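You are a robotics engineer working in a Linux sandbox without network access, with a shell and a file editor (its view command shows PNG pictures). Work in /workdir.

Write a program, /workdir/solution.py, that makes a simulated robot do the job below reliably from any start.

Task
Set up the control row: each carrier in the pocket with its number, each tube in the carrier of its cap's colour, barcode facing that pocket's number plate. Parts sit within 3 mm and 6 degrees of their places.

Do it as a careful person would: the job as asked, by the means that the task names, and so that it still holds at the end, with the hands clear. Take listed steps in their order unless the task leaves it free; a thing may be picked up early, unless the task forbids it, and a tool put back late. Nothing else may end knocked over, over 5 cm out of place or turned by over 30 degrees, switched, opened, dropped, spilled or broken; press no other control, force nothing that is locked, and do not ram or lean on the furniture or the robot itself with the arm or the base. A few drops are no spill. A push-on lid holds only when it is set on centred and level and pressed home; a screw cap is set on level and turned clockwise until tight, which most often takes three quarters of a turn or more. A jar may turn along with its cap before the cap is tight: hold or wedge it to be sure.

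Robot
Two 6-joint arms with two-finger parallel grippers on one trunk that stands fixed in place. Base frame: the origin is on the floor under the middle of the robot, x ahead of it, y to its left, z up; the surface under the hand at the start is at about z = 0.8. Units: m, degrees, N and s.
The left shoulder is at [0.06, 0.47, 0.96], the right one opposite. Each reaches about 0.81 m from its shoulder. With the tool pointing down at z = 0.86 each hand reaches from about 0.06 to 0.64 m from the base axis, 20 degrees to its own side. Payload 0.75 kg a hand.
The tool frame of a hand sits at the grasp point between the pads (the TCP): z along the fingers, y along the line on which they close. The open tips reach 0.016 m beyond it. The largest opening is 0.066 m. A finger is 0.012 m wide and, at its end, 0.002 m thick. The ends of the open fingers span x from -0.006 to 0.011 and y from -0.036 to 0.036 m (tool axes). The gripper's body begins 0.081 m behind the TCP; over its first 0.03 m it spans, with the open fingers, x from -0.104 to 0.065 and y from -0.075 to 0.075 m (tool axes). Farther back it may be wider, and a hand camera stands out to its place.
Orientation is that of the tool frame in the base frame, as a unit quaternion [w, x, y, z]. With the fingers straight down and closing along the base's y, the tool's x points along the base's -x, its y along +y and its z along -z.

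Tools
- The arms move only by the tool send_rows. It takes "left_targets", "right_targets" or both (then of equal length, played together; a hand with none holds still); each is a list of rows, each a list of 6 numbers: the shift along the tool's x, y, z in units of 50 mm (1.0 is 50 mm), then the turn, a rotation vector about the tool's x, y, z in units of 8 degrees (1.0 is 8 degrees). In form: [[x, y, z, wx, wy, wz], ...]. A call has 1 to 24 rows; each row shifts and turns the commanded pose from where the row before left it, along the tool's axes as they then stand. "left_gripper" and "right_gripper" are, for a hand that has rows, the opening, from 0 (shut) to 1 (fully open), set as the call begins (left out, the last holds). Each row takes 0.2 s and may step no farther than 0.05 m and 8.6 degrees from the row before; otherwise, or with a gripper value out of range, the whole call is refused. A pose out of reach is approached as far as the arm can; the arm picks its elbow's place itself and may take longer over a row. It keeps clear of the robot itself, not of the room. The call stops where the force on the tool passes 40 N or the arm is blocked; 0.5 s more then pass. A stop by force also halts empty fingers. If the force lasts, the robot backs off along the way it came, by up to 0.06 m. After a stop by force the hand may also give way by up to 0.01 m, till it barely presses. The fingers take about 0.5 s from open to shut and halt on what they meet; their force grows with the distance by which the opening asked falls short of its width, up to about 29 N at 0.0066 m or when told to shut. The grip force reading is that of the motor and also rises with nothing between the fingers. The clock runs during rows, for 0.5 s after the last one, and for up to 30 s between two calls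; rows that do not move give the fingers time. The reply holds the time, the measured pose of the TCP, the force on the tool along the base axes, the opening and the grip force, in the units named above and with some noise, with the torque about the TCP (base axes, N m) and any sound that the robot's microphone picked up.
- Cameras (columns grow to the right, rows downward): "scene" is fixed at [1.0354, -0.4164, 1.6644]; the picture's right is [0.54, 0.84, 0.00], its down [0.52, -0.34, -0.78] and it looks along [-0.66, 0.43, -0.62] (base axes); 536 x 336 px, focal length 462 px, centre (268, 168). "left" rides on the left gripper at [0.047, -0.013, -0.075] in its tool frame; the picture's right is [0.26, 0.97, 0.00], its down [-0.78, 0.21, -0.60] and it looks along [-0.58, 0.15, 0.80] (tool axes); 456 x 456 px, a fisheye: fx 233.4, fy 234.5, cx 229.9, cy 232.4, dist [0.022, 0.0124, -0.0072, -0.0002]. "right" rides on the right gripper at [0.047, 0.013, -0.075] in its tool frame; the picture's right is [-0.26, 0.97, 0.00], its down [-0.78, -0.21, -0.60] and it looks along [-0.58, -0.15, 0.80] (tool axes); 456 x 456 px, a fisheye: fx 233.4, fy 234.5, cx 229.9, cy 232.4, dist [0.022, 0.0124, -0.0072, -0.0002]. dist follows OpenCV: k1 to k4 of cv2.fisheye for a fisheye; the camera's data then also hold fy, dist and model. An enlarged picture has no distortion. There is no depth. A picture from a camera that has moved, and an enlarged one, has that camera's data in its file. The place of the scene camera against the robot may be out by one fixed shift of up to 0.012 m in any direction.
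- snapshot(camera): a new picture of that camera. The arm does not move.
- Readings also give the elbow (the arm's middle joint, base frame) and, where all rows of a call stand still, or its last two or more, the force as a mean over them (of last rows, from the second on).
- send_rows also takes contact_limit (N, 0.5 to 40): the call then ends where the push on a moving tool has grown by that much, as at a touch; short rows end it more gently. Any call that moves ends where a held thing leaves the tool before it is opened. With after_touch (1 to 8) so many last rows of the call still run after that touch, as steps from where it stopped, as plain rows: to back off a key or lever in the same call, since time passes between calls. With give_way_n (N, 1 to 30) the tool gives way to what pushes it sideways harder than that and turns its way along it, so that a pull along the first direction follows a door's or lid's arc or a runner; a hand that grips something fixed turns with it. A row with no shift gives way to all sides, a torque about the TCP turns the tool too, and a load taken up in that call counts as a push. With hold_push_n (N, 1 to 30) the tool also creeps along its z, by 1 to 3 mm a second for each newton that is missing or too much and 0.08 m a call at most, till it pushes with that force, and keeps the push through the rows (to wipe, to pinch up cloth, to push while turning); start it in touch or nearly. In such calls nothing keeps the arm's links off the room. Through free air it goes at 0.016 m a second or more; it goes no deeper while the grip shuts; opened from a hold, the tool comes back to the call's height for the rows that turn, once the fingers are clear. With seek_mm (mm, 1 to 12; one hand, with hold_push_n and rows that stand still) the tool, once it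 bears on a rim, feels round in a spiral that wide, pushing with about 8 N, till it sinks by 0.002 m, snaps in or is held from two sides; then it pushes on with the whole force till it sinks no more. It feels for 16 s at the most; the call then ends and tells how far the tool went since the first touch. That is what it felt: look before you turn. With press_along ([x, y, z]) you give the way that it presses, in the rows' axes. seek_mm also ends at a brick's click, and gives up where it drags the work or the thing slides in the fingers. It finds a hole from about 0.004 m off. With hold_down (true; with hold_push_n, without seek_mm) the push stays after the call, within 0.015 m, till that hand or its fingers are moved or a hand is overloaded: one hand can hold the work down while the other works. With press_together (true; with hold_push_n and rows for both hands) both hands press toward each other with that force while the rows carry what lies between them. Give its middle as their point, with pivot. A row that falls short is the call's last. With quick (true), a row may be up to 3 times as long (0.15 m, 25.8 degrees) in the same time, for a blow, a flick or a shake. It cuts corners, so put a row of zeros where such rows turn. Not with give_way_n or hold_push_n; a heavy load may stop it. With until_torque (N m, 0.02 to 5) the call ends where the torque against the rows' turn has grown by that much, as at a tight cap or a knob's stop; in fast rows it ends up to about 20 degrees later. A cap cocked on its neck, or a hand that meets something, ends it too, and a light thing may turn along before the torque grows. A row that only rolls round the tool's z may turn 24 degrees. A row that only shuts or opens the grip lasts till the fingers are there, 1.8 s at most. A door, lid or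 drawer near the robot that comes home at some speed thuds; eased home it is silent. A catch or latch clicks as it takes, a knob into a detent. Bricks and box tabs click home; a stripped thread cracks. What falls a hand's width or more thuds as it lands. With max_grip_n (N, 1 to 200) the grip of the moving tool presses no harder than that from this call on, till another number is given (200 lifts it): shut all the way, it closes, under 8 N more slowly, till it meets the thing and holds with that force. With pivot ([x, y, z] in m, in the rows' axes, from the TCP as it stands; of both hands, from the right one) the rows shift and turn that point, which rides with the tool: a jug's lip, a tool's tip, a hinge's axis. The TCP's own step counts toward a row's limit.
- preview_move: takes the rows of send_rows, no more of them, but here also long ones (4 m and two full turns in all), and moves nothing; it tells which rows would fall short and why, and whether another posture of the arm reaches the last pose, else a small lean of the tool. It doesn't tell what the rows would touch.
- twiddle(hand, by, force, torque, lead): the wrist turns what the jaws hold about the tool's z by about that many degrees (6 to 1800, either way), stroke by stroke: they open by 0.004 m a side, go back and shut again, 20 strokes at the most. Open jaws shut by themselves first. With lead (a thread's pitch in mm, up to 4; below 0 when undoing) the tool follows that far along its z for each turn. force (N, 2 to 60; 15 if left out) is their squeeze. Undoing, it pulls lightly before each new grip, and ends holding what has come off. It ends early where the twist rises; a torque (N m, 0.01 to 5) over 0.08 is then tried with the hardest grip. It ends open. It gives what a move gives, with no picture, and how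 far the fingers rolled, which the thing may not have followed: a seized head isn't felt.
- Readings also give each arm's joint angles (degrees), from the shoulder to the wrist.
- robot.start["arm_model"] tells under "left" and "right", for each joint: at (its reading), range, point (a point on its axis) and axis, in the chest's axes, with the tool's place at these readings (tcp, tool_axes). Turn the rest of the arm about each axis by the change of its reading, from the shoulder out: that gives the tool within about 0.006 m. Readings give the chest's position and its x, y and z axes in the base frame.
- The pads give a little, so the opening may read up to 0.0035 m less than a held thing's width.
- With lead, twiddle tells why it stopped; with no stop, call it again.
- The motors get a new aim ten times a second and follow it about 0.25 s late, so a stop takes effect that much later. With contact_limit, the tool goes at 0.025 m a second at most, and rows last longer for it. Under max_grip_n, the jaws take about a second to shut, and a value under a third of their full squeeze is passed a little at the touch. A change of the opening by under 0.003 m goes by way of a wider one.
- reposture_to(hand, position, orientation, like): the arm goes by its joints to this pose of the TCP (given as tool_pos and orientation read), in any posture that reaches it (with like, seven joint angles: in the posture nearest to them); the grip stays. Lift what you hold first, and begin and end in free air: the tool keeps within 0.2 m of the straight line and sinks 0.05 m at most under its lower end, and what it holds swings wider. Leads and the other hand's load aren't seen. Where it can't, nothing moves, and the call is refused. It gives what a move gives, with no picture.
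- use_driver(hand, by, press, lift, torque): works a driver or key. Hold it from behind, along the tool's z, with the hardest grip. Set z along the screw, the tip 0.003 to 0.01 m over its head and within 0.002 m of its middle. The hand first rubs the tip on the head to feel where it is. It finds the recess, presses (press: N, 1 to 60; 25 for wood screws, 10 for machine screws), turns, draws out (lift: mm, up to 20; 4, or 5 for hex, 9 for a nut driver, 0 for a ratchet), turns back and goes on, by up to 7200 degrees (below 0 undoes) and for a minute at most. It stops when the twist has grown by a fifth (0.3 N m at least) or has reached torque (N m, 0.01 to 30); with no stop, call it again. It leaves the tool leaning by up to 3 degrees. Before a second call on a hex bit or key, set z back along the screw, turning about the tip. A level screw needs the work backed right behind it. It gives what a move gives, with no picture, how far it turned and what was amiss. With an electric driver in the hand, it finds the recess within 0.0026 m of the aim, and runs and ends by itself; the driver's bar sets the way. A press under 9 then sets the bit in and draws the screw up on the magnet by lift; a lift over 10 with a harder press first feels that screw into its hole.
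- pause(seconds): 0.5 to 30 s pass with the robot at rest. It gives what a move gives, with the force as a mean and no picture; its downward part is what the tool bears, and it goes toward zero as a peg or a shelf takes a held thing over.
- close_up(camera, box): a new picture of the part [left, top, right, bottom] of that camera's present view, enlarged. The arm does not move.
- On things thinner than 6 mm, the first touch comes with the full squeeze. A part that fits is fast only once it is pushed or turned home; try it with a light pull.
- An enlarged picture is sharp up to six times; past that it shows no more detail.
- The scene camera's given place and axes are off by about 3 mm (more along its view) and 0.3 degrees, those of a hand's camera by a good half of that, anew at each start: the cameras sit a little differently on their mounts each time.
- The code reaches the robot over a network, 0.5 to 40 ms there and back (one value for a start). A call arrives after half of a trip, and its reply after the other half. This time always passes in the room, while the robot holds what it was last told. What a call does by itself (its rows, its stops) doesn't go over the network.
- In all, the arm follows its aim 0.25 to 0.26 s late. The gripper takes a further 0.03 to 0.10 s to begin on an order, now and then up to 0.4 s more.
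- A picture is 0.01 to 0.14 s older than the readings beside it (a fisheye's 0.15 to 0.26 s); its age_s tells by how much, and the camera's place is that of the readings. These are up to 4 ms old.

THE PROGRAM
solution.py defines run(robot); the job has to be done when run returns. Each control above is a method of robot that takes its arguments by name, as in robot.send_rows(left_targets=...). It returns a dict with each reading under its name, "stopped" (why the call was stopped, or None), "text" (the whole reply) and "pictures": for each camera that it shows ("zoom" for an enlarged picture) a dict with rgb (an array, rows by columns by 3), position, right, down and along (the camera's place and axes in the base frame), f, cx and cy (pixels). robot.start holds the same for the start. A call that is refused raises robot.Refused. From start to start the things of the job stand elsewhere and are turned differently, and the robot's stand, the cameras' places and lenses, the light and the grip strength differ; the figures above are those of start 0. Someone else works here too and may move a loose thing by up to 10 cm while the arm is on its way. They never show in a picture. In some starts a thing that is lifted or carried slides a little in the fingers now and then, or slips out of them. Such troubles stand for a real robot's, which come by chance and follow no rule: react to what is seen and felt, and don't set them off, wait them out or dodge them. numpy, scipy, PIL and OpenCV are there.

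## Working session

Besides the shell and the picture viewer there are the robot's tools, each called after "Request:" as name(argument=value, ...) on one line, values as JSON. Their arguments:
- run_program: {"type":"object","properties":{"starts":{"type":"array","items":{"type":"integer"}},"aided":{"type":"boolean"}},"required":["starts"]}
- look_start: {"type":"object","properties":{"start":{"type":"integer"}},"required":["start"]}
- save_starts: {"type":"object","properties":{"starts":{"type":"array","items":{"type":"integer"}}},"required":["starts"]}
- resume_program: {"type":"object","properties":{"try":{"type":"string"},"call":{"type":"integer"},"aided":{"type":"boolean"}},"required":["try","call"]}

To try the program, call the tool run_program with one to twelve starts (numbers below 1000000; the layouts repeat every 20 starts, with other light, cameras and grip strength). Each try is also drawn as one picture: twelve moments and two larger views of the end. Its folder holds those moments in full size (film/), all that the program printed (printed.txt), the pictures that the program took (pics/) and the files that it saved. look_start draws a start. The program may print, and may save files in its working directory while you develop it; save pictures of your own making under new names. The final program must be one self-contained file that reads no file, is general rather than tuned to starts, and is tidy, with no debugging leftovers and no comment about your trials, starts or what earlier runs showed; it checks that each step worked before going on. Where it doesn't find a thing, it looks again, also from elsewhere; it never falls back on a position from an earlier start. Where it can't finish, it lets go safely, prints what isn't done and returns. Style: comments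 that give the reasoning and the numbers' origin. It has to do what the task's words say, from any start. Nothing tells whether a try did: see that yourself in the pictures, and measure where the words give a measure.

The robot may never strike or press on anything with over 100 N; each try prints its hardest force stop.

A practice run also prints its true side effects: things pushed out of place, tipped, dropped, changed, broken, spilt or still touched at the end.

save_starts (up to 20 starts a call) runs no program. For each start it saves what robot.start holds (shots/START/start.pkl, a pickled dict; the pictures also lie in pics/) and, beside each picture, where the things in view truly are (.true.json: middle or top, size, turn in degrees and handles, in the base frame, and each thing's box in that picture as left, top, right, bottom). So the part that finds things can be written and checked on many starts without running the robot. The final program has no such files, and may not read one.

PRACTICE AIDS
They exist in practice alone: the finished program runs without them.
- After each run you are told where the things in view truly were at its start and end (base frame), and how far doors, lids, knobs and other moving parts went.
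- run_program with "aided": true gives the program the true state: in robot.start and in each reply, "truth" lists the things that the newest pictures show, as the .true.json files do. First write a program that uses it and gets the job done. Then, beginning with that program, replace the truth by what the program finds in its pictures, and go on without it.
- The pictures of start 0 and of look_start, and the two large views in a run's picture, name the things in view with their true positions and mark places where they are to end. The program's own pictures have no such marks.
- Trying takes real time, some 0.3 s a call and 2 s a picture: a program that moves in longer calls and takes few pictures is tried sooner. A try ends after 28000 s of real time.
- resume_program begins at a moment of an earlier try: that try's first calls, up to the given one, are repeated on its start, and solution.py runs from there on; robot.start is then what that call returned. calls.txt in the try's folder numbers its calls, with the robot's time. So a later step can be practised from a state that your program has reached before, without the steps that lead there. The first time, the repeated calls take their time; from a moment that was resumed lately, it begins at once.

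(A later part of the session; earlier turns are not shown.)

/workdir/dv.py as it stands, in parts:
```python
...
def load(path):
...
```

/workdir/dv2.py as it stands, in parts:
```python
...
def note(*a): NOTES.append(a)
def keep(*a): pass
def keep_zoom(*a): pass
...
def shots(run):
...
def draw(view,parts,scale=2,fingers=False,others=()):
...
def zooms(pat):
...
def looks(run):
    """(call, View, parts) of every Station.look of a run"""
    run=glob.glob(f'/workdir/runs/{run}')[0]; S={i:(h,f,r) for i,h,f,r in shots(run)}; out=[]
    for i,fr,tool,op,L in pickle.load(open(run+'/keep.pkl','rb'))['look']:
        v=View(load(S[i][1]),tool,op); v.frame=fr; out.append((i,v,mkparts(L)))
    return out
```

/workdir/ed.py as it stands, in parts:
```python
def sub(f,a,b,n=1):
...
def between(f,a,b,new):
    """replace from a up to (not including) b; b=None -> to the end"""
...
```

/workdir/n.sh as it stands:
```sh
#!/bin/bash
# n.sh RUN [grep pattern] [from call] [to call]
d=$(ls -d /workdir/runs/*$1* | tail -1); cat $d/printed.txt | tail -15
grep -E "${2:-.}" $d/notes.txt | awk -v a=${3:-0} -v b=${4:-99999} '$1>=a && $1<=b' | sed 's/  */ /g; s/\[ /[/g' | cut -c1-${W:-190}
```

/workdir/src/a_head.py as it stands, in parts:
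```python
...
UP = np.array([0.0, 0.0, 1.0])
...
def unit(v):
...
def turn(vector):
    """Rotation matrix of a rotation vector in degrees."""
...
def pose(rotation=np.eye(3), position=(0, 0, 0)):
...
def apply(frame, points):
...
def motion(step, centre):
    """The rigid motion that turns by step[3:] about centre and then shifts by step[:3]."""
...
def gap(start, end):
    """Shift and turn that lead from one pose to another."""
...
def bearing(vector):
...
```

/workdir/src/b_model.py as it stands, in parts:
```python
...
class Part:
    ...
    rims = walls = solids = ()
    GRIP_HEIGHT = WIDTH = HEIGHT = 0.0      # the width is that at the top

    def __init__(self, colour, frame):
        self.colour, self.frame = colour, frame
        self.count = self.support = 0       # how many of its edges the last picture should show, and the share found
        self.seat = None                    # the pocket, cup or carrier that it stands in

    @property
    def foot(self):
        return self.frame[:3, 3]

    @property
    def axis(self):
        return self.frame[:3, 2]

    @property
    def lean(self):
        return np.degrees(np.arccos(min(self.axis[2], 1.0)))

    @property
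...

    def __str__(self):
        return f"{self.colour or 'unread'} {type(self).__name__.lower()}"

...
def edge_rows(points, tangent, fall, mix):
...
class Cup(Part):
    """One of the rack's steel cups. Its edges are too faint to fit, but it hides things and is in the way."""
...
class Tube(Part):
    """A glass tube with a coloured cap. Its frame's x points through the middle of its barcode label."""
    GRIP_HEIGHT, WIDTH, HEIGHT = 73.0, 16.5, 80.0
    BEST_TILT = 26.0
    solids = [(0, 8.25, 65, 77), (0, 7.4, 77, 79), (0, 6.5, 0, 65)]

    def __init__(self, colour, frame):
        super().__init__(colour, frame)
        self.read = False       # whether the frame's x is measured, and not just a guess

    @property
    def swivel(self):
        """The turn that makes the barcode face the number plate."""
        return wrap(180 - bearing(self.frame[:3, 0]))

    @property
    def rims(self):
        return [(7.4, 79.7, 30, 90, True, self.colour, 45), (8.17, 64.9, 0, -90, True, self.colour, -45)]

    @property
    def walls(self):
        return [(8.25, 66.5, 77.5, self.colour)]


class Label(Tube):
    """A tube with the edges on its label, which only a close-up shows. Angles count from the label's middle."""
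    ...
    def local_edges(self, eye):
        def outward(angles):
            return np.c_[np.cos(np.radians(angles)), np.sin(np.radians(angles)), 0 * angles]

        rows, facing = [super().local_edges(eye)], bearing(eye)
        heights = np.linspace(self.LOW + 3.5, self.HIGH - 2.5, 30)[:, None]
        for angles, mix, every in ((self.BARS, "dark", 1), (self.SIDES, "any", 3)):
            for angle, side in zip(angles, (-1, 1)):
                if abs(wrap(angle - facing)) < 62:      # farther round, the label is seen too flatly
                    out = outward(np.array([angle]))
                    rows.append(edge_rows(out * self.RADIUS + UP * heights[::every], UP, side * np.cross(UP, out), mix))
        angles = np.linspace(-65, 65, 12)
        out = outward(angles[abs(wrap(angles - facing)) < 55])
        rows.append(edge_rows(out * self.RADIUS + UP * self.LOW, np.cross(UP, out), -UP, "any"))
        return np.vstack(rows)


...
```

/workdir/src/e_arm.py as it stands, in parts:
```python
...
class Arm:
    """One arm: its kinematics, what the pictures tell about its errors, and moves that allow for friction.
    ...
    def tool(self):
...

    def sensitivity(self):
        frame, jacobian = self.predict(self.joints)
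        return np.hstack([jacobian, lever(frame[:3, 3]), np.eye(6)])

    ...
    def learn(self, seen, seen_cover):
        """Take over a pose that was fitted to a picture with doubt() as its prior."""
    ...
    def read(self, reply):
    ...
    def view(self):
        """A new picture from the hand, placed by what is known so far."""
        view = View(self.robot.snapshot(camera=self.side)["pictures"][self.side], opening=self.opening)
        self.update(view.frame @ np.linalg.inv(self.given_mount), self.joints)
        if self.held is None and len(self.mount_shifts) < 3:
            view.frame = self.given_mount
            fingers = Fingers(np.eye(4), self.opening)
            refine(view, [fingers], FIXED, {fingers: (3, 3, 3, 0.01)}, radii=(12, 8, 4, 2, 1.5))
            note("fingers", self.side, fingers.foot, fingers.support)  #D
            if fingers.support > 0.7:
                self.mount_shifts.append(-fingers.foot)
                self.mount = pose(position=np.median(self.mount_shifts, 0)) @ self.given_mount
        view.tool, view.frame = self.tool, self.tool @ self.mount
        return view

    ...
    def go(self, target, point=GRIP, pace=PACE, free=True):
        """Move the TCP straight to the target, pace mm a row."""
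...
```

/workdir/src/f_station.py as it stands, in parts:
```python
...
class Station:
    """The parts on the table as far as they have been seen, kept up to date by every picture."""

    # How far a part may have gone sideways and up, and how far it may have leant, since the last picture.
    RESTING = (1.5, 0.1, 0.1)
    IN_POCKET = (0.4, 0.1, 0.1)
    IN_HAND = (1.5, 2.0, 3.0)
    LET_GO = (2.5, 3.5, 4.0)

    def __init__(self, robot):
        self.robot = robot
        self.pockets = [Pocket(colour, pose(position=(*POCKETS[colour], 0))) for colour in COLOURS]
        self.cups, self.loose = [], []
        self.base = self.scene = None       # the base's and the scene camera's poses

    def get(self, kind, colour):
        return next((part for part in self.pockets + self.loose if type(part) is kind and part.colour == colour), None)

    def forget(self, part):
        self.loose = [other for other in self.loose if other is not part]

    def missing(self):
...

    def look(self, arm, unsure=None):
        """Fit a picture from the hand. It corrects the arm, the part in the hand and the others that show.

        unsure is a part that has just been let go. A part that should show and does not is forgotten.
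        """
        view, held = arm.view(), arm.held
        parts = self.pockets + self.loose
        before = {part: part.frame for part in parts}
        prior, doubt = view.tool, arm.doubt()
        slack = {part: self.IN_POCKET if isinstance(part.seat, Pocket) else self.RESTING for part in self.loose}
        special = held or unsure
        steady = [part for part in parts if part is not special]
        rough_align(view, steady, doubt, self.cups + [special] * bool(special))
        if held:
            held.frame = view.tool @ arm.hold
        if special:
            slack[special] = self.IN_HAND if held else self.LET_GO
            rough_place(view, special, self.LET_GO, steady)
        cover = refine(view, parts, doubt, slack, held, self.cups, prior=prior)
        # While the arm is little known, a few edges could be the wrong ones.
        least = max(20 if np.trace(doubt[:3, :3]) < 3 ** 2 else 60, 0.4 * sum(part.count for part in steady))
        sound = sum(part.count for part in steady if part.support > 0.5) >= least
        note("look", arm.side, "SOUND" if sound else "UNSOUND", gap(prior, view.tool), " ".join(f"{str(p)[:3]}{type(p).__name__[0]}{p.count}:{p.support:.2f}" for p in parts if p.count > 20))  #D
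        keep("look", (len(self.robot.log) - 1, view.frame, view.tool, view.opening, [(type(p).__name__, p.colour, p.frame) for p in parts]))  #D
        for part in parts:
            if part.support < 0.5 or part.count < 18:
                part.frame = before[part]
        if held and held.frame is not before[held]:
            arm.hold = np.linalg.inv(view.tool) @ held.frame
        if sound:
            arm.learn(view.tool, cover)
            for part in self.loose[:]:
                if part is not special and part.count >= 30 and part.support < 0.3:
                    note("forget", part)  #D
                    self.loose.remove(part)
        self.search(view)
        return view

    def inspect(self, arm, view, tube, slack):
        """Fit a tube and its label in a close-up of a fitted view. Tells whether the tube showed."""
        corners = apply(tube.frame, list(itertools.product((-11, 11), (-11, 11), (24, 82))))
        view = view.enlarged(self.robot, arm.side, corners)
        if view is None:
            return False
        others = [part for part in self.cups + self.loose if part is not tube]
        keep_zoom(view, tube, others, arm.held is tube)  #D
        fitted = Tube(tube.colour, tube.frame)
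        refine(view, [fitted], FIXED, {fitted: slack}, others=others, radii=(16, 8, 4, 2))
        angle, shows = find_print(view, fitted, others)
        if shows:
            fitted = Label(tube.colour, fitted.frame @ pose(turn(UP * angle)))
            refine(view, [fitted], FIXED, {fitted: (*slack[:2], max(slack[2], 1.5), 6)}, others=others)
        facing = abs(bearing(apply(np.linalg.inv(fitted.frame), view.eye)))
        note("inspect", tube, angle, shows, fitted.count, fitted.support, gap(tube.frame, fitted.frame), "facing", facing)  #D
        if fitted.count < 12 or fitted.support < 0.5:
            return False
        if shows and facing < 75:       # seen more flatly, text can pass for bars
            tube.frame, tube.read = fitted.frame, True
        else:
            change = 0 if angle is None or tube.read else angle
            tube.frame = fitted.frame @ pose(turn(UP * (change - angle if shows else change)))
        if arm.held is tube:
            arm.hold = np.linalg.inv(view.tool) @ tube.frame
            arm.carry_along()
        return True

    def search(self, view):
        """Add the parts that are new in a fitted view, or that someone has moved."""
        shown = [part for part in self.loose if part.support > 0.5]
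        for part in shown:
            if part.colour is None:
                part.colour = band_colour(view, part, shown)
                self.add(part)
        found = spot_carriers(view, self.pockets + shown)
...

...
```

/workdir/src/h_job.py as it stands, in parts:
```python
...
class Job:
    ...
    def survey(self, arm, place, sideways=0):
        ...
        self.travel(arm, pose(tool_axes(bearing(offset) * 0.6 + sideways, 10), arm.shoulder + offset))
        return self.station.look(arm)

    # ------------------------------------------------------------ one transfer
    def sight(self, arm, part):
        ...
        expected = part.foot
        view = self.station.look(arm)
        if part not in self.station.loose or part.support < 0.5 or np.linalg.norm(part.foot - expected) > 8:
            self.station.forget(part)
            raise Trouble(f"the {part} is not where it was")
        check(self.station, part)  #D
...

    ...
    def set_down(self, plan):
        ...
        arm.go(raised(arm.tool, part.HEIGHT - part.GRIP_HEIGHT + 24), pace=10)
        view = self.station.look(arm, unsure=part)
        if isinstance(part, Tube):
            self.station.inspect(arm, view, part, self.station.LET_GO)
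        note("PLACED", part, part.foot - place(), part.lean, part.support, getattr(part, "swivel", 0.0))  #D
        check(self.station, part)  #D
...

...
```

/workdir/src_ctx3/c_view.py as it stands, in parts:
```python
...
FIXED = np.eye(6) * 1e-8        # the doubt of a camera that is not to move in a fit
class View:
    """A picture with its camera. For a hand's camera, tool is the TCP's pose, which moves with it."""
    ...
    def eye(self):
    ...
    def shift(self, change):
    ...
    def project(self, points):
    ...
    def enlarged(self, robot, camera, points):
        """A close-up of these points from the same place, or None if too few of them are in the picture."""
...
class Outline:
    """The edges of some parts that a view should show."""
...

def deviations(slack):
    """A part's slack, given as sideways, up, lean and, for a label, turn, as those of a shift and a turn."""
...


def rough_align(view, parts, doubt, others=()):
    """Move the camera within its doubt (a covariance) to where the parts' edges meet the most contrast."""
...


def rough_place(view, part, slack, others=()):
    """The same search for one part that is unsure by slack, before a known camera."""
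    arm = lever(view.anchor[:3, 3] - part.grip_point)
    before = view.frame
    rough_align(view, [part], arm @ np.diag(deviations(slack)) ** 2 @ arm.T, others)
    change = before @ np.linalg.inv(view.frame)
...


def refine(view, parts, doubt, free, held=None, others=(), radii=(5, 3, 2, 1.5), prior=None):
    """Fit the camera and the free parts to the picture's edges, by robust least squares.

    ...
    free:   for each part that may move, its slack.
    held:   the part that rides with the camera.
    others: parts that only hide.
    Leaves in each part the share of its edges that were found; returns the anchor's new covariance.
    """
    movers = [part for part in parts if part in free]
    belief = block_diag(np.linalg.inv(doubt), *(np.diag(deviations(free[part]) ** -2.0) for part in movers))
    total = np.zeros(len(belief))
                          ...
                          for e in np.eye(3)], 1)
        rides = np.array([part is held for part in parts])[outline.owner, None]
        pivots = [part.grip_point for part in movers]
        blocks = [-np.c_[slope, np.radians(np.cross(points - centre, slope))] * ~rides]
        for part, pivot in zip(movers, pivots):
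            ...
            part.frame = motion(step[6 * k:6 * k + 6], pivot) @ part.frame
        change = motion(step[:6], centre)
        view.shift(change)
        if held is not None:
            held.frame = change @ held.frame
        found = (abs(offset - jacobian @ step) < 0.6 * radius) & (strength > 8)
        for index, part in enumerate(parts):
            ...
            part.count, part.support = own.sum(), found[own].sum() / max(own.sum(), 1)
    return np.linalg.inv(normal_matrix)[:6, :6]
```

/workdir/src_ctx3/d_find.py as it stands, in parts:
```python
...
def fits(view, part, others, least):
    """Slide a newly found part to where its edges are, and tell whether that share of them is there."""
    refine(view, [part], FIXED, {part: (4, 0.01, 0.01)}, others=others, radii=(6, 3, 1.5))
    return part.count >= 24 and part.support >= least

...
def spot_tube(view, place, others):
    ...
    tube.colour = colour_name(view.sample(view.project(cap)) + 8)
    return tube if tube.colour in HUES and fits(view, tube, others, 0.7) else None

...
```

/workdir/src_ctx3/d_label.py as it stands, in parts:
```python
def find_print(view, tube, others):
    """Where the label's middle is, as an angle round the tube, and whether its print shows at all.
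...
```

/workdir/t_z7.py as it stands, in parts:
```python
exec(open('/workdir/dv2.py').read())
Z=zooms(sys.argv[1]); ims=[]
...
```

```bash
cd /workdir && python3 - <<'E'
exec(open('/workdir/dv2.py').read())
Z=zooms('013_start5')
print([z[0].split(' ',1)[1] for z in Z])
L=looks('013_start5')
ims=[]
for i,v,P in L:
    if i in (188,189,190,191,192,193,194,195,196,197,198,199,200,201,202,203,204,205,206,207,208,209,210): ims.append(draw(v,P,1.2)); cv2.putText(ims[-1],str(i),(5,20),0,.7,(255,255,0))
print(len(ims))
ims=ims[:6]; ims+=[ims[0]*0]*(-len(ims)%3)
cv2.imwrite('v/a.png',np.vstack([np.hstack(ims[i:i+3]) for i in range(0,len(ims),3)]))
E
W=200 ./n.sh 013_start5 'inspect|HOLD|truth|DOWN' 180 212
```

```text
['178 rest', '182 rest', '191 held', '195 held', '198 held', '207 held', '211 rest', '216 rest', '222 rest', '226 rest', '232 rest', '242 held', '246 held', '249 held', '260 held', '264 rest', '270 rest', '281 held', '286 held', '289 held', '304 held', '308 rest', '314 rest', '329 held', '334 held', '337 held', '349 held', '353 rest']
5
181 truth green tube at [-150.0 -54.0 45.0] est-true [-0.03 0.38 0.05] tilt 0 est 0.33 yaw -80.00 label -170.00 est -170.31
182 inspect green tube 0.34 True 109 0.82 [0.08 0.36 0.06 -0.01 0.04 0.09] facing 25.71
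182 truth green tube at [-150.0 -54.0 45.0] est-true [0.08 0.75 0.11] tilt 0 est 0.37 yaw -80.00 label -170.00 est -170.23
184 truth green tube at [-150.0 -54.0 45.0] est-true [-0.00 0.41 0.10] tilt 0 est 0.37 yaw -80.00 label -170.00 est -170.23
186 truth green tube at [-150.0 -54.0 45.0] est-true [0.03 0.29 0.10] tilt 0 est 0.37 yaw -80.00 label -170.00 est -170.23
191 inspect green tube -5.33 True 96 0.73 [0.74 1.44 0.19 0.19 -0.96 -0.11] facing 22.92
191 HOLD green tube 15.10 [0.33 0.29 -1.00] [-0.01 -0.00 1.00] 1.00
191 truth green tube at [-150.0 -54.0 79.0] est-true [-0.01 0.99 -0.64] tilt 1 est 0.50 yaw -80.00 label -170.00 est -170.16
195 inspect green tube 0.26 True 96 0.75 [0.01 0.07 -0.22 0.16 0.19 -0.38] facing 22.62
195 HOLD green tube 15.10 [0.16 0.31 -0.69] [-0.00 -0.00 1.00] 1.00
195 truth green tube at [1.0 1.0 107.0] est-true [0.66 1.18 -0.13] tilt 0 est 0.28 yaw -90.00 label -180.00 est 179.84
198 inspect green tube 4.59 True 96 0.75 [-0.04 0.11 0.14 0.05 -0.03 0.18] facing 22.84
198 HOLD green tube 15.10 [0.20 0.30 -0.86] [0.00 -0.00 1.00] 1.00
198 truth green tube at [-1.0 2.0 95.0] est-true [0.16 0.56 -0.03] tilt 0 est 0.24 yaw -90.00 label -180.00 est -179.78
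207 inspect green tube 1.88 True 96 0.72 [-0.03 0.19 -0.03 0.15 0.07 0.03] facing 22.94
207 HOLD green tube 15.10 [0.16 0.34 -0.81] [-0.01 0.00 1.00] 1.00
207 truth green tube at [1.0 -1.0 63.0] est-true [-0.31 0.23 -0.02] tilt 0 est 0.43 yaw -90.00 label -180.00 est 179.62
207 DOWN 0.62
211 inspect green tube -1.38 True 111 0.82 [-0.06 0.03 -0.33 -0.39 -0.28 -0.23] facing 23.27
211 truth green tube at [1.0 -1.0 63.0] est-true [0.03 0.31 -0.99] tilt 0 est 0.13 yaw -90.00 label -180.00 est 179.40
```

View /workdir/v/a.png

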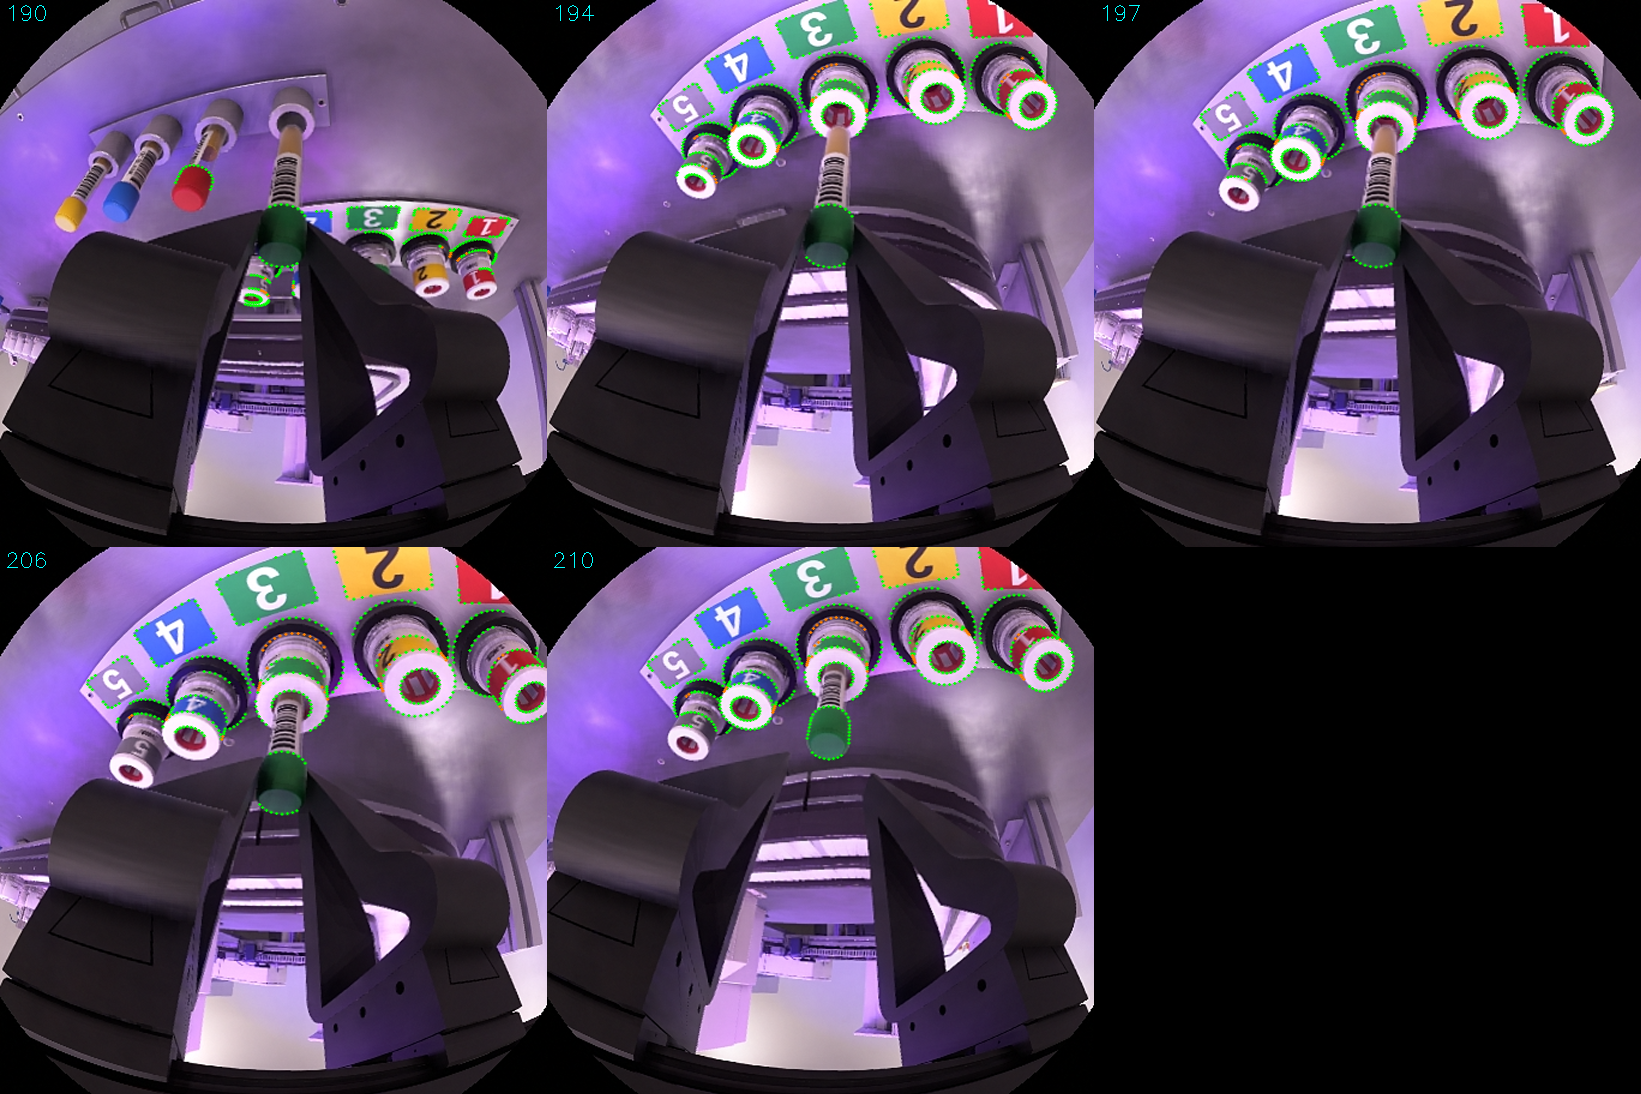

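```bash
cd /workdir && python3 - <<'E'
exec(open('/workdir/dv2.py').read())
ims=[]
for run,calls in (('013_start5',(195,246,286,334)),('013_start3',(228,232,238,310)),('013_start6',(215,275,311,350))):
    Z=[z for z in zooms(run) if 'held' in z[0]]
    for tag,v,t,yaw,o in Z[1::4][:4]:
        im=draw(v,[],0.85); cv2.putText(im,tag,(3,16),0,.5,(255,255,0))
        for z in (0,6,30.8):
            for u in v.project(apply(t.frame,[[6.5*np.cos(a),6.5*np.sin(a),z] for a in np.linspace(0,6.28,16)])): cv2.circle(im,tuple((u*.85).astype(int)),1,(0,255,0),-1)
        ims.append(im)
print([i.shape for i in ims])
ims=[cv2.resize(i,(388,388)) if i.shape[0]==i.shape[1] else cv2.copyMakeBorder(i,0,max(0,388-i.shape[0]),0,max(0,388-i.shape[1]),0)[:388,:388] for i in ims]
ims+=[ims[0]*0]*(-len(ims)%4)
cv2.imwrite('v/a.png',np.vstack([np.hstack(ims[i:i+4]) for i in range(0,len(ims),4)]))
E
```

```text
[(388, 388, 3), (388, 388, 3), (388, 388, 3), (388, 388, 3), (388, 388, 3), (388, 388, 3), (388, 388, 3), (388, 388, 3), (388, 388, 3), (388, 388, 3), (388, 388, 3), (388, 388, 3)]
```

View /workdir/v/a.png

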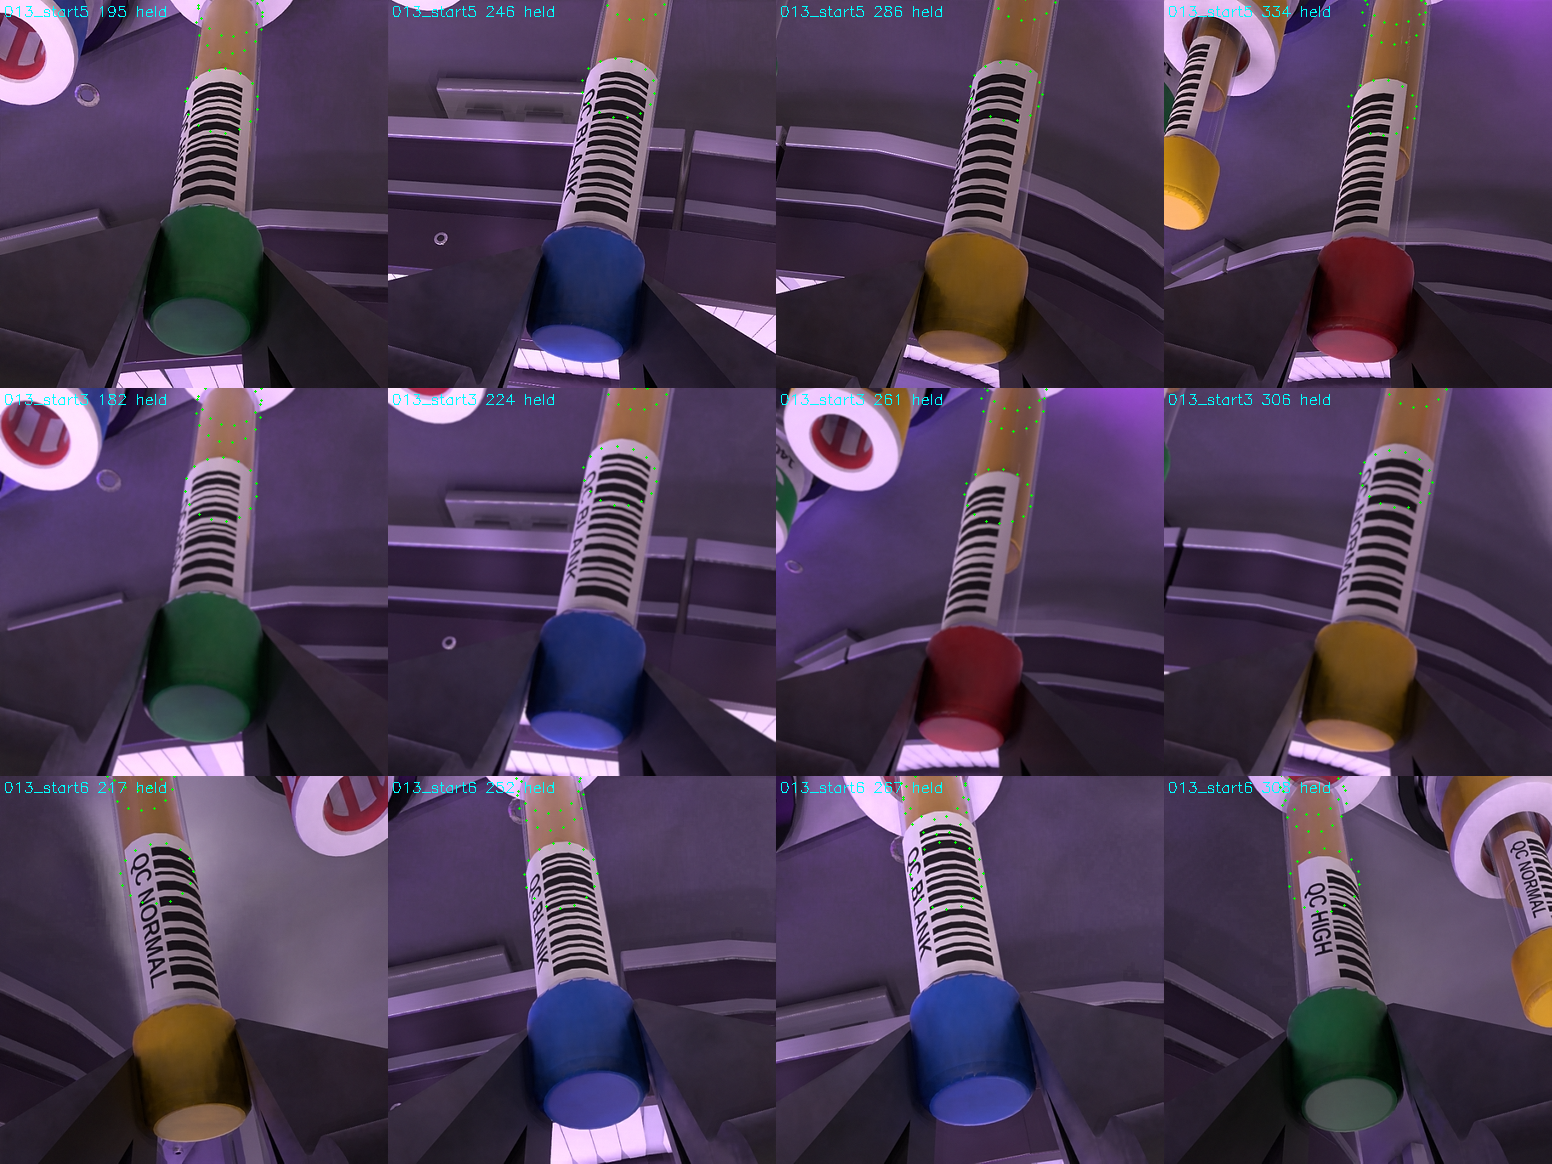

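```bash
cd /workdir && python3 - <<'E'
from ed import *
sub('b_model.py','''    """A glass tube with a coloured cap. Its frame's x points through the middle of its barcode label."""''','''    """A glass tube with a coloured cap and an amber liquid. Its frame's x points through its label's middle."""''')
sub('b_model.py','''    solids = [(0, 8.25, 65, 77), (0, 7.4, 77, 79), (0, 6.5, 0, 65)]
''','''    LIQUID = 5.5        # its radius
    solids = [(0, 8.25, 65, 77), (0, 7.4, 77, 79), (0, 6.5, 30, 65), (0, 5.9, 6.5, 30), (0, 3, 0, 6.5)]
''')
sub('b_model.py','''        return [(8.25, 66.5, 77.5, self.colour)]
''','''        return [(8.25, 66.5, 77.5, self.colour), (self.LIQUID, 7, 29, "yellow")]

    def local_edges(self, eye):
        centre = 6.5 * UP       # of the round bottom
        sight = unit(eye - centre)
        out = turn(sight * np.linspace(105, 255, 9)[:, None]) @ unit(UP - sight * sight[2])
        return np.vstack([super().local_edges(eye), edge_rows(centre + self.LIQUID * out, np.cross(sight, out), out, "yellow")])
''')
sub('b_model.py','''np.cross(UP, out), -UP, "any"))''','''np.cross(UP, out), UP, "yellow"))''')
sub('d_find.py','fits(view, tube, others, 0.7)','fits(view, tube, [*others, Cup(place)], 0.7)')
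sub('f_station.py','(-11, 11), (24, 82)))','(-11, 11), (0 if tube.seat is None else 24, 82)))')
E
cat > t_h1.py <<'E'
exec(open('/workdir/dv2.py').read())
ims=[]
for run in sys.argv[1:]:
    log=pickle.load(open(f'/workdir/runs/{run}/log.pkl','rb'))
    held={int(z[0].split()[1])-1:z[2].colour for z in zooms(run) if 'held' in z[0]}
    for i,v,P in looks(run):
        if i not in held: continue
        t=[p for p in P if type(p) is Tube and p.colour==held[i]][0]
        others=[p for p in P if p is not t]+[Cup((-150,y)) for y in (-54,-98,-142,-186)]
        f0=t.frame
        rough_place(v,t,Station.LET_GO,others)
        refine(v,[t],FIXED,{t:Station.IN_HAND},others=others)
        tr=[x for x in log[i][2].get('truth',[]) if x['name']==t.colour+' capped control tube']
        print(run,i,t,t.count,round(t.support,2),'was',np.degrees(f0[:2,2]),'now',np.degrees(t.axis[:2]),'foot in tool',apply(np.linalg.inv(v.tool),t.foot),'true tilt',tr[0]['tilt'] if tr else None)
        c=v.project(t.foot+40*t.axis).astype(int); im=draw(v,[t],3,others=others); im=cv2.copyMakeBorder(im,300,300,300,300,0)
        ims.append(im[300+3*c[1]-200:300+3*c[1]+280,300+3*c[0]-100:300+3*c[0]+100])
ims=ims[:16]; ims+=[ims[0]*0]*(-len(ims)%8)
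cv2.imwrite('v/a.png',np.vstack([np.hstack(ims[i:i+8]) for i in range(0,len(ims),8)]))
E
python3 t_h1.py 013_start6
```

```text
013_start6 211 yellow tube 45 1.0 was [-1.09  0.13] now [-0.26 -0.31] foot in tool [46.34 -0.11 66.36] true tilt 1
013_start6 216 yellow tube 45 0.98 was [0.31 0.22] now [2.62 1.19] foot in tool [45.93 -0.24 66.68] true tilt 3
013_start6 219 yellow tube 45 0.82 was [0.78 0.45] now [2.81 1.4 ] foot in tool [46.08 -0.4  66.56] true tilt 4
013_start6 227 yellow tube 26 0.73 was [ 0.4  -0.71] now [1.06 0.28] foot in tool [44.93 -1.41 67.56] true tilt 4
013_start6 247 blue tube 45 0.96 was [-0.63 -0.85] now [0.25 0.1 ] foot in tool [33.63 -0.81 73.95] true tilt 0
013_start6 251 blue tube 45 0.93 was [-0.9  -0.01] now [-0.96  0.  ] foot in tool [33.32 -0.96 73.93] true tilt 0
013_start6 254 blue tube 45 0.84 was [-0.95 -0.62] now [ 2.01 -1.09] foot in tool [33.43 -0.97 73.88] true tilt 3
013_start6 259 blue tube 45 0.67 was [-0.82 -0.02] now [ 0.2  -0.67] foot in tool [30.61 -1.54 74.99] true tilt 5
013_start6 262 blue tube 44 0.7 was [0.3  1.08] now [2.06 0.  ] foot in tool [31.86 -1.28 74.57] true tilt 6
013_start6 266 blue tube 44 0.7 was [0.42 0.35] now [ 3.47 -0.38] foot in tool [34.73 -1.46 73.36] true tilt 9
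013_start6 269 blue tube 44 0.77 was [0.62 0.65] now [5.09 0.42] foot in tool [40.82 -0.58 69.6 ] true tilt 5
013_start6 284 blue tube 27 0.74 was [0.44 0.68] now [1.34 0.45] foot in tool [38.21 -1.03 71.34] true tilt 4
013_start6 303 green tube 45 0.8 was [ 0.53 -0.9 ] now [ 0.   -0.26] foot in tool [32.97 -0.48 73.7 ] true tilt 0
013_start6 307 green tube 44 0.77 was [-0.68  0.03] now [-2.42 -0.37] foot in tool [32.5  -0.68 74.03] true tilt 2
013_start6 310 green tube 44 0.73 was [-0.3  -1.33] now [-0.67 -0.28] foot in tool [32.76 -0.67 74.05] true tilt 0
013_start6 322 green tube 29 0.72 was [-1.   -1.03] now [-1.35 -0.33] foot in tool [33.23 -1.1  73.99] true tilt 2
013_start6 342 red tube 46 0.98 was [-1.28  0.75] now [-1.68  1.33] foot in tool [44.29 -0.71 66.66] true tilt 2
013_start6 347 red tube 46 1.0 was [0.93 0.34] now [0.36 0.23] foot in tool [44.49 -0.54 67.15] true tilt 0
013_start6 350 red tube 46 0.93 was [0.48 0.47] now [ 0.33 -0.49] foot in tool [44.17 -0.56 66.12] true tilt 1
013_start6 359 red tube 26 0.85 was [1.05 0.18] now [ 0.16 -0.  ] foot in tool [44.07 -0.05 66.45] true tilt 3
013_start6 378 red tube 42 0.83 was [-0.13 -0.04] now [-1.09 -0.64] foot in tool [30.05  1.26 75.26] true tilt 0
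013_start6 382 red tube 44 0.93 was [-0.35  0.27] now [-1.13  0.53] foot in tool [30.87  1.01 74.48] true tilt 0
013_start6 385 red tube 44 0.73 was [-0.15 -0.13] now [-0.16 -0.07] foot in tool [31.47  0.98 73.89] true tilt 0
013_start6 394 red tube 27 0.67 was [-0.51 -0.14] now [-0.38 -0.43] foot in tool [32.14  1.71 73.72] true tilt 3
```

View /workdir/v/a.png

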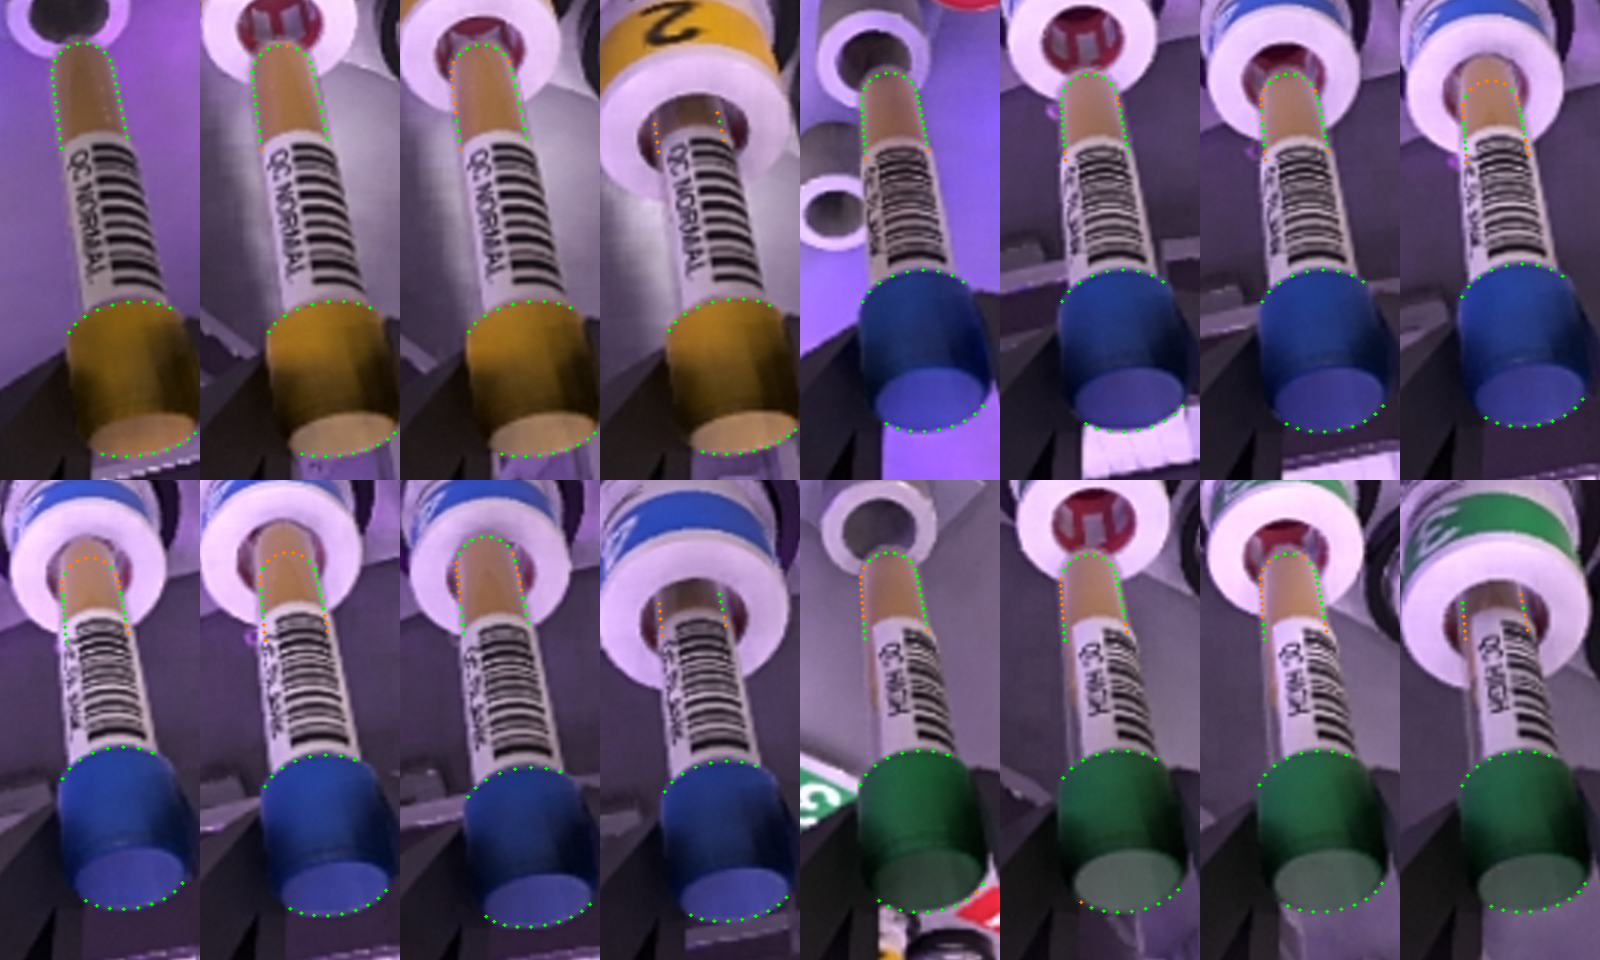

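```bash
cd /workdir && python3 - <<'E'
from ed import *
sub('b_model.py','np.linspace(105, 255, 9)','np.linspace(105, 255, 13)')
between('c_view.py','def deviations(','def rough_align','''def slack(sideways, up, lean, turn=0.01):
    """The covariance of a part's shift and turn, counted at its grip point."""
    return np.diag([sideways, sideways, up, lean, lean, turn]) ** 2


''')
sub('c_view.py','''def rough_place(view, part, slack, others=()):
    """The same search for one part that is unsure by slack, before a known camera."""''','''def rough_place(view, part, doubt, others):
    """The same search for one part, before a known camera."""''')
sub('c_view.py','arm @ np.diag(deviations(slack)) ** 2 @ arm.T','arm @ doubt @ arm.T')
sub('c_view.py','free, held=None, others=()','free, others=()')
sub('c_view.py','''    held:   the part that rides with the camera.
''','')
sub('c_view.py','*(np.diag(deviations(free[part]) ** -2.0) for part in movers))','*(np.linalg.inv(free[part]) for part in movers))')
sub('c_view.py','''        rides = np.array([part is held for part in parts])[outline.owner, None]
''','')
sub('c_view.py',' * ~rides]',']')
sub('c_view.py','''        change = motion(step[:6], centre)
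        view.shift(change)
        if held is not None:
            held.frame = change @ held.frame
''','''        view.shift(motion(step[:6], centre))
''')
sub('c_view.py','''    return np.linalg.inv(normal_matrix)[:6, :6]
''','''    return np.linalg.inv(normal_matrix)[:6, :6]


def refind(view, part, doubt, others):
    """Fit one part before a known camera: where it was and, unless it is plainly there, by ever wider searches.

    Tells whether it shows. If not, its frame stays as it was.
    """
    start, trials = part.frame, []
    for width in (0, 1, 2.5):
        part.frame = start
        if width:
            rough_place(view, part, width ** 2 * doubt, others)
        refine(view, [part], FIXED, {part: max(width, 1) ** 2 * doubt}, others)
        trials.append((part.count * (part.support - 0.4) - width, part.count, part.support, part.frame))
        if part.support > 0.9:
            break
    _, part.count, part.support, frame = max(trials, key=lambda trial: trial[0])
    part.frame = frame if part.shows else start
    return part.shows
''')
sub('b_model.py','''    def __str__(self):''','''    @property
    def shows(self):
        return self.count >= 18 and self.support > 0.5

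    def __str__(self):''')
sub('d_find.py','{part: (4, 0.01, 0.01)}','{part: slack(4, 0.01, 0.01)}')
sub('e_arm.py','{fingers: (3, 3, 3, 0.01)}','{fingers: slack(3, 3, 3)}')
sub('e_arm.py','''    def sensitivity(self):''','''    def play(self):
        """The slack of the held part: it slides between the pads and swings about their line, but does little else."""
        jaws, axis = self.tool[:3, 1], self.held.axis
        axes = np.kron(np.eye(2), np.c_[np.cross(jaws, axis), jaws, axis])
        return axes @ np.diag([2.0, 1.2, 2.5, 1.8, 4.5, 0.01]) ** 2 @ axes.T

    def sensitivity(self):''')
sub('f_station.py','''    RESTING = (1.5, 0.1, 0.1)
    IN_POCKET = (0.4, 0.1, 0.1)
    IN_HAND = (1.5, 2.0, 3.0)
    LET_GO = (2.5, 3.5, 4.0)
''','''    RESTING = slack(1.5, 0.1, 0.1)
    IN_POCKET = slack(0.4, 0.1, 0.1)
    LET_GO = slack(2.5, 3.0, 3.5)
''')
between('f_station.py','    def look(self','    def search(self','''    def look(self, arm, unsure=None):
        """Fit a picture from the hand. It corrects the arm, the part in the hand and the others that show.

        unsure is a part that has just been let go. A part that should show and does not is forgotten.
        """
        view, special = arm.view(), arm.held or unsure
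        parts = [part for part in self.pockets + self.loose if part is not special]
        others = self.cups + [special] * bool(special)
        before = {part: part.frame for part in parts}
        prior, doubt = view.tool, arm.doubt()
        free = {part: self.IN_POCKET if isinstance(part.seat, Pocket) else self.RESTING for part in self.loose}
        rough_align(view, parts, doubt, others)
        cover = refine(view, parts, doubt, free, others, prior=prior)
        # While the arm is little known, a few edges could be the wrong ones.
        least = max(20 if np.trace(doubt[:3, :3]) < 3 ** 2 else 60, 0.4 * sum(part.count for part in parts))
        sound = sum(part.count for part in parts if part.support > 0.5) >= least
        note("look", arm.side, "SOUND" if sound else "UNSOUND", gap(prior, view.tool), " ".join(f"{str(p)[:3]}{type(p).__name__[0]}{p.count}:{p.support:.2f}" for p in parts if p.count > 20))  #D
        for part in parts:
            if not (sound and part.shows):
                part.frame = before[part]
            if sound and part in self.loose and part.count >= 30 and part.support < 0.3:
                self.forget(part)
        if sound:
            arm.learn(view.tool, cover)
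        view.shift(arm.tool @ np.linalg.inv(view.tool))
        if special:
            doubt = arm.play() if arm.held else self.LET_GO
            refind(view, special, doubt, parts + self.cups)
            if isinstance(special, Tube) and special.shows:
                self.inspect(arm, view, special, doubt)
            if arm.held:
                arm.hold = np.linalg.inv(arm.tool) @ special.frame
        keep("look", (len(self.robot.log) - 1, view.frame, view.tool, view.opening, [(type(p).__name__, p.colour, p.frame) for p in self.pockets + self.loose]))  #D
        self.search(view)
        return view

    def inspect(self, arm, view, tube, doubt):
        """Fit a tube and its label in a close-up of a fitted view."""
        corners = apply(tube.frame, list(itertools.product((-11, 11), (-11, 11), (24 if tube.seat else 0, 82))))
        view = view.enlarged(self.robot, arm.side, corners)
        if view is None:
            return
        others = [part for part in self.cups + self.loose if part is not tube]
        keep_zoom(view, tube, others, arm.held is tube)  #D
        fitted = Tube(tube.colour, tube.frame)
        refine(view, [fitted], FIXED, {fitted: doubt}, others, radii=(10, 6, 4, 2))
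        angle, printed = find_print(view, fitted, others)
        if printed:
            fitted = Label(tube.colour, fitted.frame @ pose(turn(UP * angle)))
            spin = np.r_[0, 0, 0, 6 * fitted.axis]
            refine(view, [fitted], FIXED, {fitted: doubt + slack(0, 0, 1.5) + np.outer(spin, spin)}, others)
        facing = abs(bearing(apply(np.linalg.inv(fitted.frame), view.eye)))
        note("inspect", tube, angle, printed, fitted.count, fitted.support, gap(tube.frame, fitted.frame), "facing", facing)  #D
        if not fitted.shows:
            return
        if printed and facing < 75:       # seen more flatly, text can pass for bars
            tube.frame, tube.read = fitted.frame, True
        else:
            change = 0 if angle is None or tube.read else angle
            tube.frame = fitted.frame @ pose(turn(UP * (change - angle if printed else change)))

''')
sub('f_station.py','''    def forget(self, part):
''','''    def forget(self, part):
        note("forget", part)  #D
''')
sub('h_job.py','''        view = self.station.look(arm)
        if isinstance(part, Tube):
            self.station.inspect(arm, view, part, self.station.IN_HAND)
''','''        self.station.look(arm)
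''')
sub('h_job.py','''        view = self.station.look(arm, unsure=part)
        if isinstance(part, Tube):
            self.station.inspect(arm, view, part, self.station.LET_GO)
''','''        self.station.look(arm, unsure=part)
''')
sub('/workdir/t_h1.py','''        rough_place(v,t,Station.LET_GO,others)
        refine(v,[t],FIXED,{t:Station.IN_HAND},others=others)
''','''        class A: tool=v.tool; held=t
        refind(v,t,Arm.play(A),others)
''')
sub('/workdir/dv2.py',"v=View(load(S[i][1]),tool,op)","i=i if log[i][0]=='snapshot' else i-1; v=View(load(S[i][1]),tool,op)")
sub('/workdir/dv2.py',"S={i:(h,f,r) for i,h,f,r in shots(run)}; out=[]","S={i:(h,f,r) for i,h,f,r in shots(run)}; out=[]; log=pickle.load(open(run+'/log.pkl','rb'))")
E
python3 t_h1.py 013_start6 | cut -c11-; python3 - <<'E'
exec(open('/workdir/dv2.py').read())
R=[]
for tag,v,t,yaw,others in zooms('013_start[356]'):
    if 'held' not in tag: continue
    refine(v,[t],FIXED,{t:slack(1.5,2,3)},others,radii=(10,6,4,2))
    o=Outline(v,[t],others); off,st=o.search(4); loc=apply(np.linalg.inv(t.frame),o.points)
    w=(loc[:,2]<29.5)&(loc[:,2]>6.9)&(st>15)
    sc=v.focal[0]/np.linalg.norm(o.points-v.eye,axis=1)
    if w.sum()>6: R.append(np.mean(off[w]/sc[w]))
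print(np.round(R,2),np.median(R))
E
```

```text
 211 yellow tube 49 1.0 was [-1.09  0.13] now [-0.26 -0.33] foot in tool [46.35 -0.1  66.35] true tilt 1
 216 yellow tube 49 0.96 was [0.31 0.22] now [2.64 1.21] foot in tool [45.96 -0.24 66.67] true tilt 3
 219 yellow tube 49 0.78 was [0.78 0.45] now [2.96 1.51] foot in tool [46.28 -0.44 66.38] true tilt 4
 227 yellow tube 26 0.73 was [ 0.4  -0.71] now [ 0.66 -0.04] foot in tool [44.35 -1.37 68.07] true tilt 4
 247 blue tube 49 0.96 was [-0.63 -0.85] now [0.21 0.11] foot in tool [33.64 -0.79 73.88] true tilt 0
 251 blue tube 49 0.94 was [-0.9  -0.01] now [-0.95  0.04] foot in tool [33.37 -1.   73.87] true tilt 0
 254 blue tube 49 0.84 was [-0.95 -0.62] now [ 2.1 -1.1] foot in tool [33.5  -0.97 73.9 ] true tilt 3
 259 blue tube 49 0.69 was [-0.82 -0.02] now [ 0.1  -0.75] foot in tool [30.45 -1.47 75.11] true tilt 5
 262 blue tube 48 0.73 was [0.3  1.08] now [ 5.67 -0.04] foot in tool [35.95 -0.79 72.64] true tilt 6
 266 blue tube 48 0.69 was [0.42 0.35] now [ 3.36 -0.33] foot in tool [34.61 -1.54 73.41] true tilt 9
 269 blue tube 48 0.75 was [0.62 0.65] now [5.16 0.32] foot in tool [40.86 -0.45 69.61] true tilt 5
 284 blue tube 27 0.81 was [0.44 0.68] now [0.3  0.36] foot in tool [36.99 -1.08 72.11] true tilt 4
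 303 green tube 49 0.84 was [ 0.53 -0.9 ] now [ 0.15 -0.35] foot in tool [32.94 -0.34 73.84] true tilt 0
 307 green tube 48 0.79 was [-0.68  0.03] now [-2.35 -0.49] foot in tool [32.51 -0.53 73.95] true tilt 2
 310 green tube 48 0.73 was [-0.3  -1.33] now [-0.62 -0.27] foot in tool [32.82 -0.63 74.  ] true tilt 0
 322 green tube 28 0.75 was [-1.   -1.03] now [-0.7   0.23] foot in tool [34.24 -1.   73.46] true tilt 2
 342 red tube 49 0.98 was [-1.28  0.75] now [-1.58  1.32] foot in tool [44.38 -0.74 66.59] true tilt 2
 347 red tube 50 1.0 was [0.93 0.34] now [0.38 0.26] foot in tool [44.5  -0.56 67.11] true tilt 0
 350 red tube 50 0.92 was [0.48 0.47] now [ 0.35 -0.48] foot in tool [44.17 -0.58 66.14] true tilt 1
 359 red tube 28 0.86 was [1.05 0.18] now [-1.11  0.95] foot in tool [42.27  0.63 67.88] true tilt 3
 378 red tube 47 0.77 was [-0.13 -0.04] now [-1.49 -0.69] foot in tool [29.62  1.28 75.3 ] true tilt 0
 382 red tube 48 0.94 was [-0.35  0.27] now [-1.06  0.5 ] foot in tool [30.99  1.   74.4 ] true tilt 0
 385 red tube 48 0.73 was [-0.15 -0.13] now [-0.03 -0.07] foot in tool [31.62  0.9  73.77] true tilt 0
 394 red tube 27 0.67 was [-0.51 -0.14] now [-0.47 -0.02] foot in tool [31.86  1.3  73.8 ] true tilt 3
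[-0.02  0.02 -0.02  0.06  0.01  0.03 -0.04 -0.02 -0.01  0.02  0.02  0.02  0.02 -0.02 -0.04  0.04 -0.01  0.01  0.01  0.01 -0.01 -0.03 -0.03 -0.    0.01  0.02  0.01  0.01
 -0.02  0.02  0.05  0.06 -0.05 -0.04 -0.   -0.05 -0.01 -0.03 -0.01  0.04] 0.0004995414749455439
```

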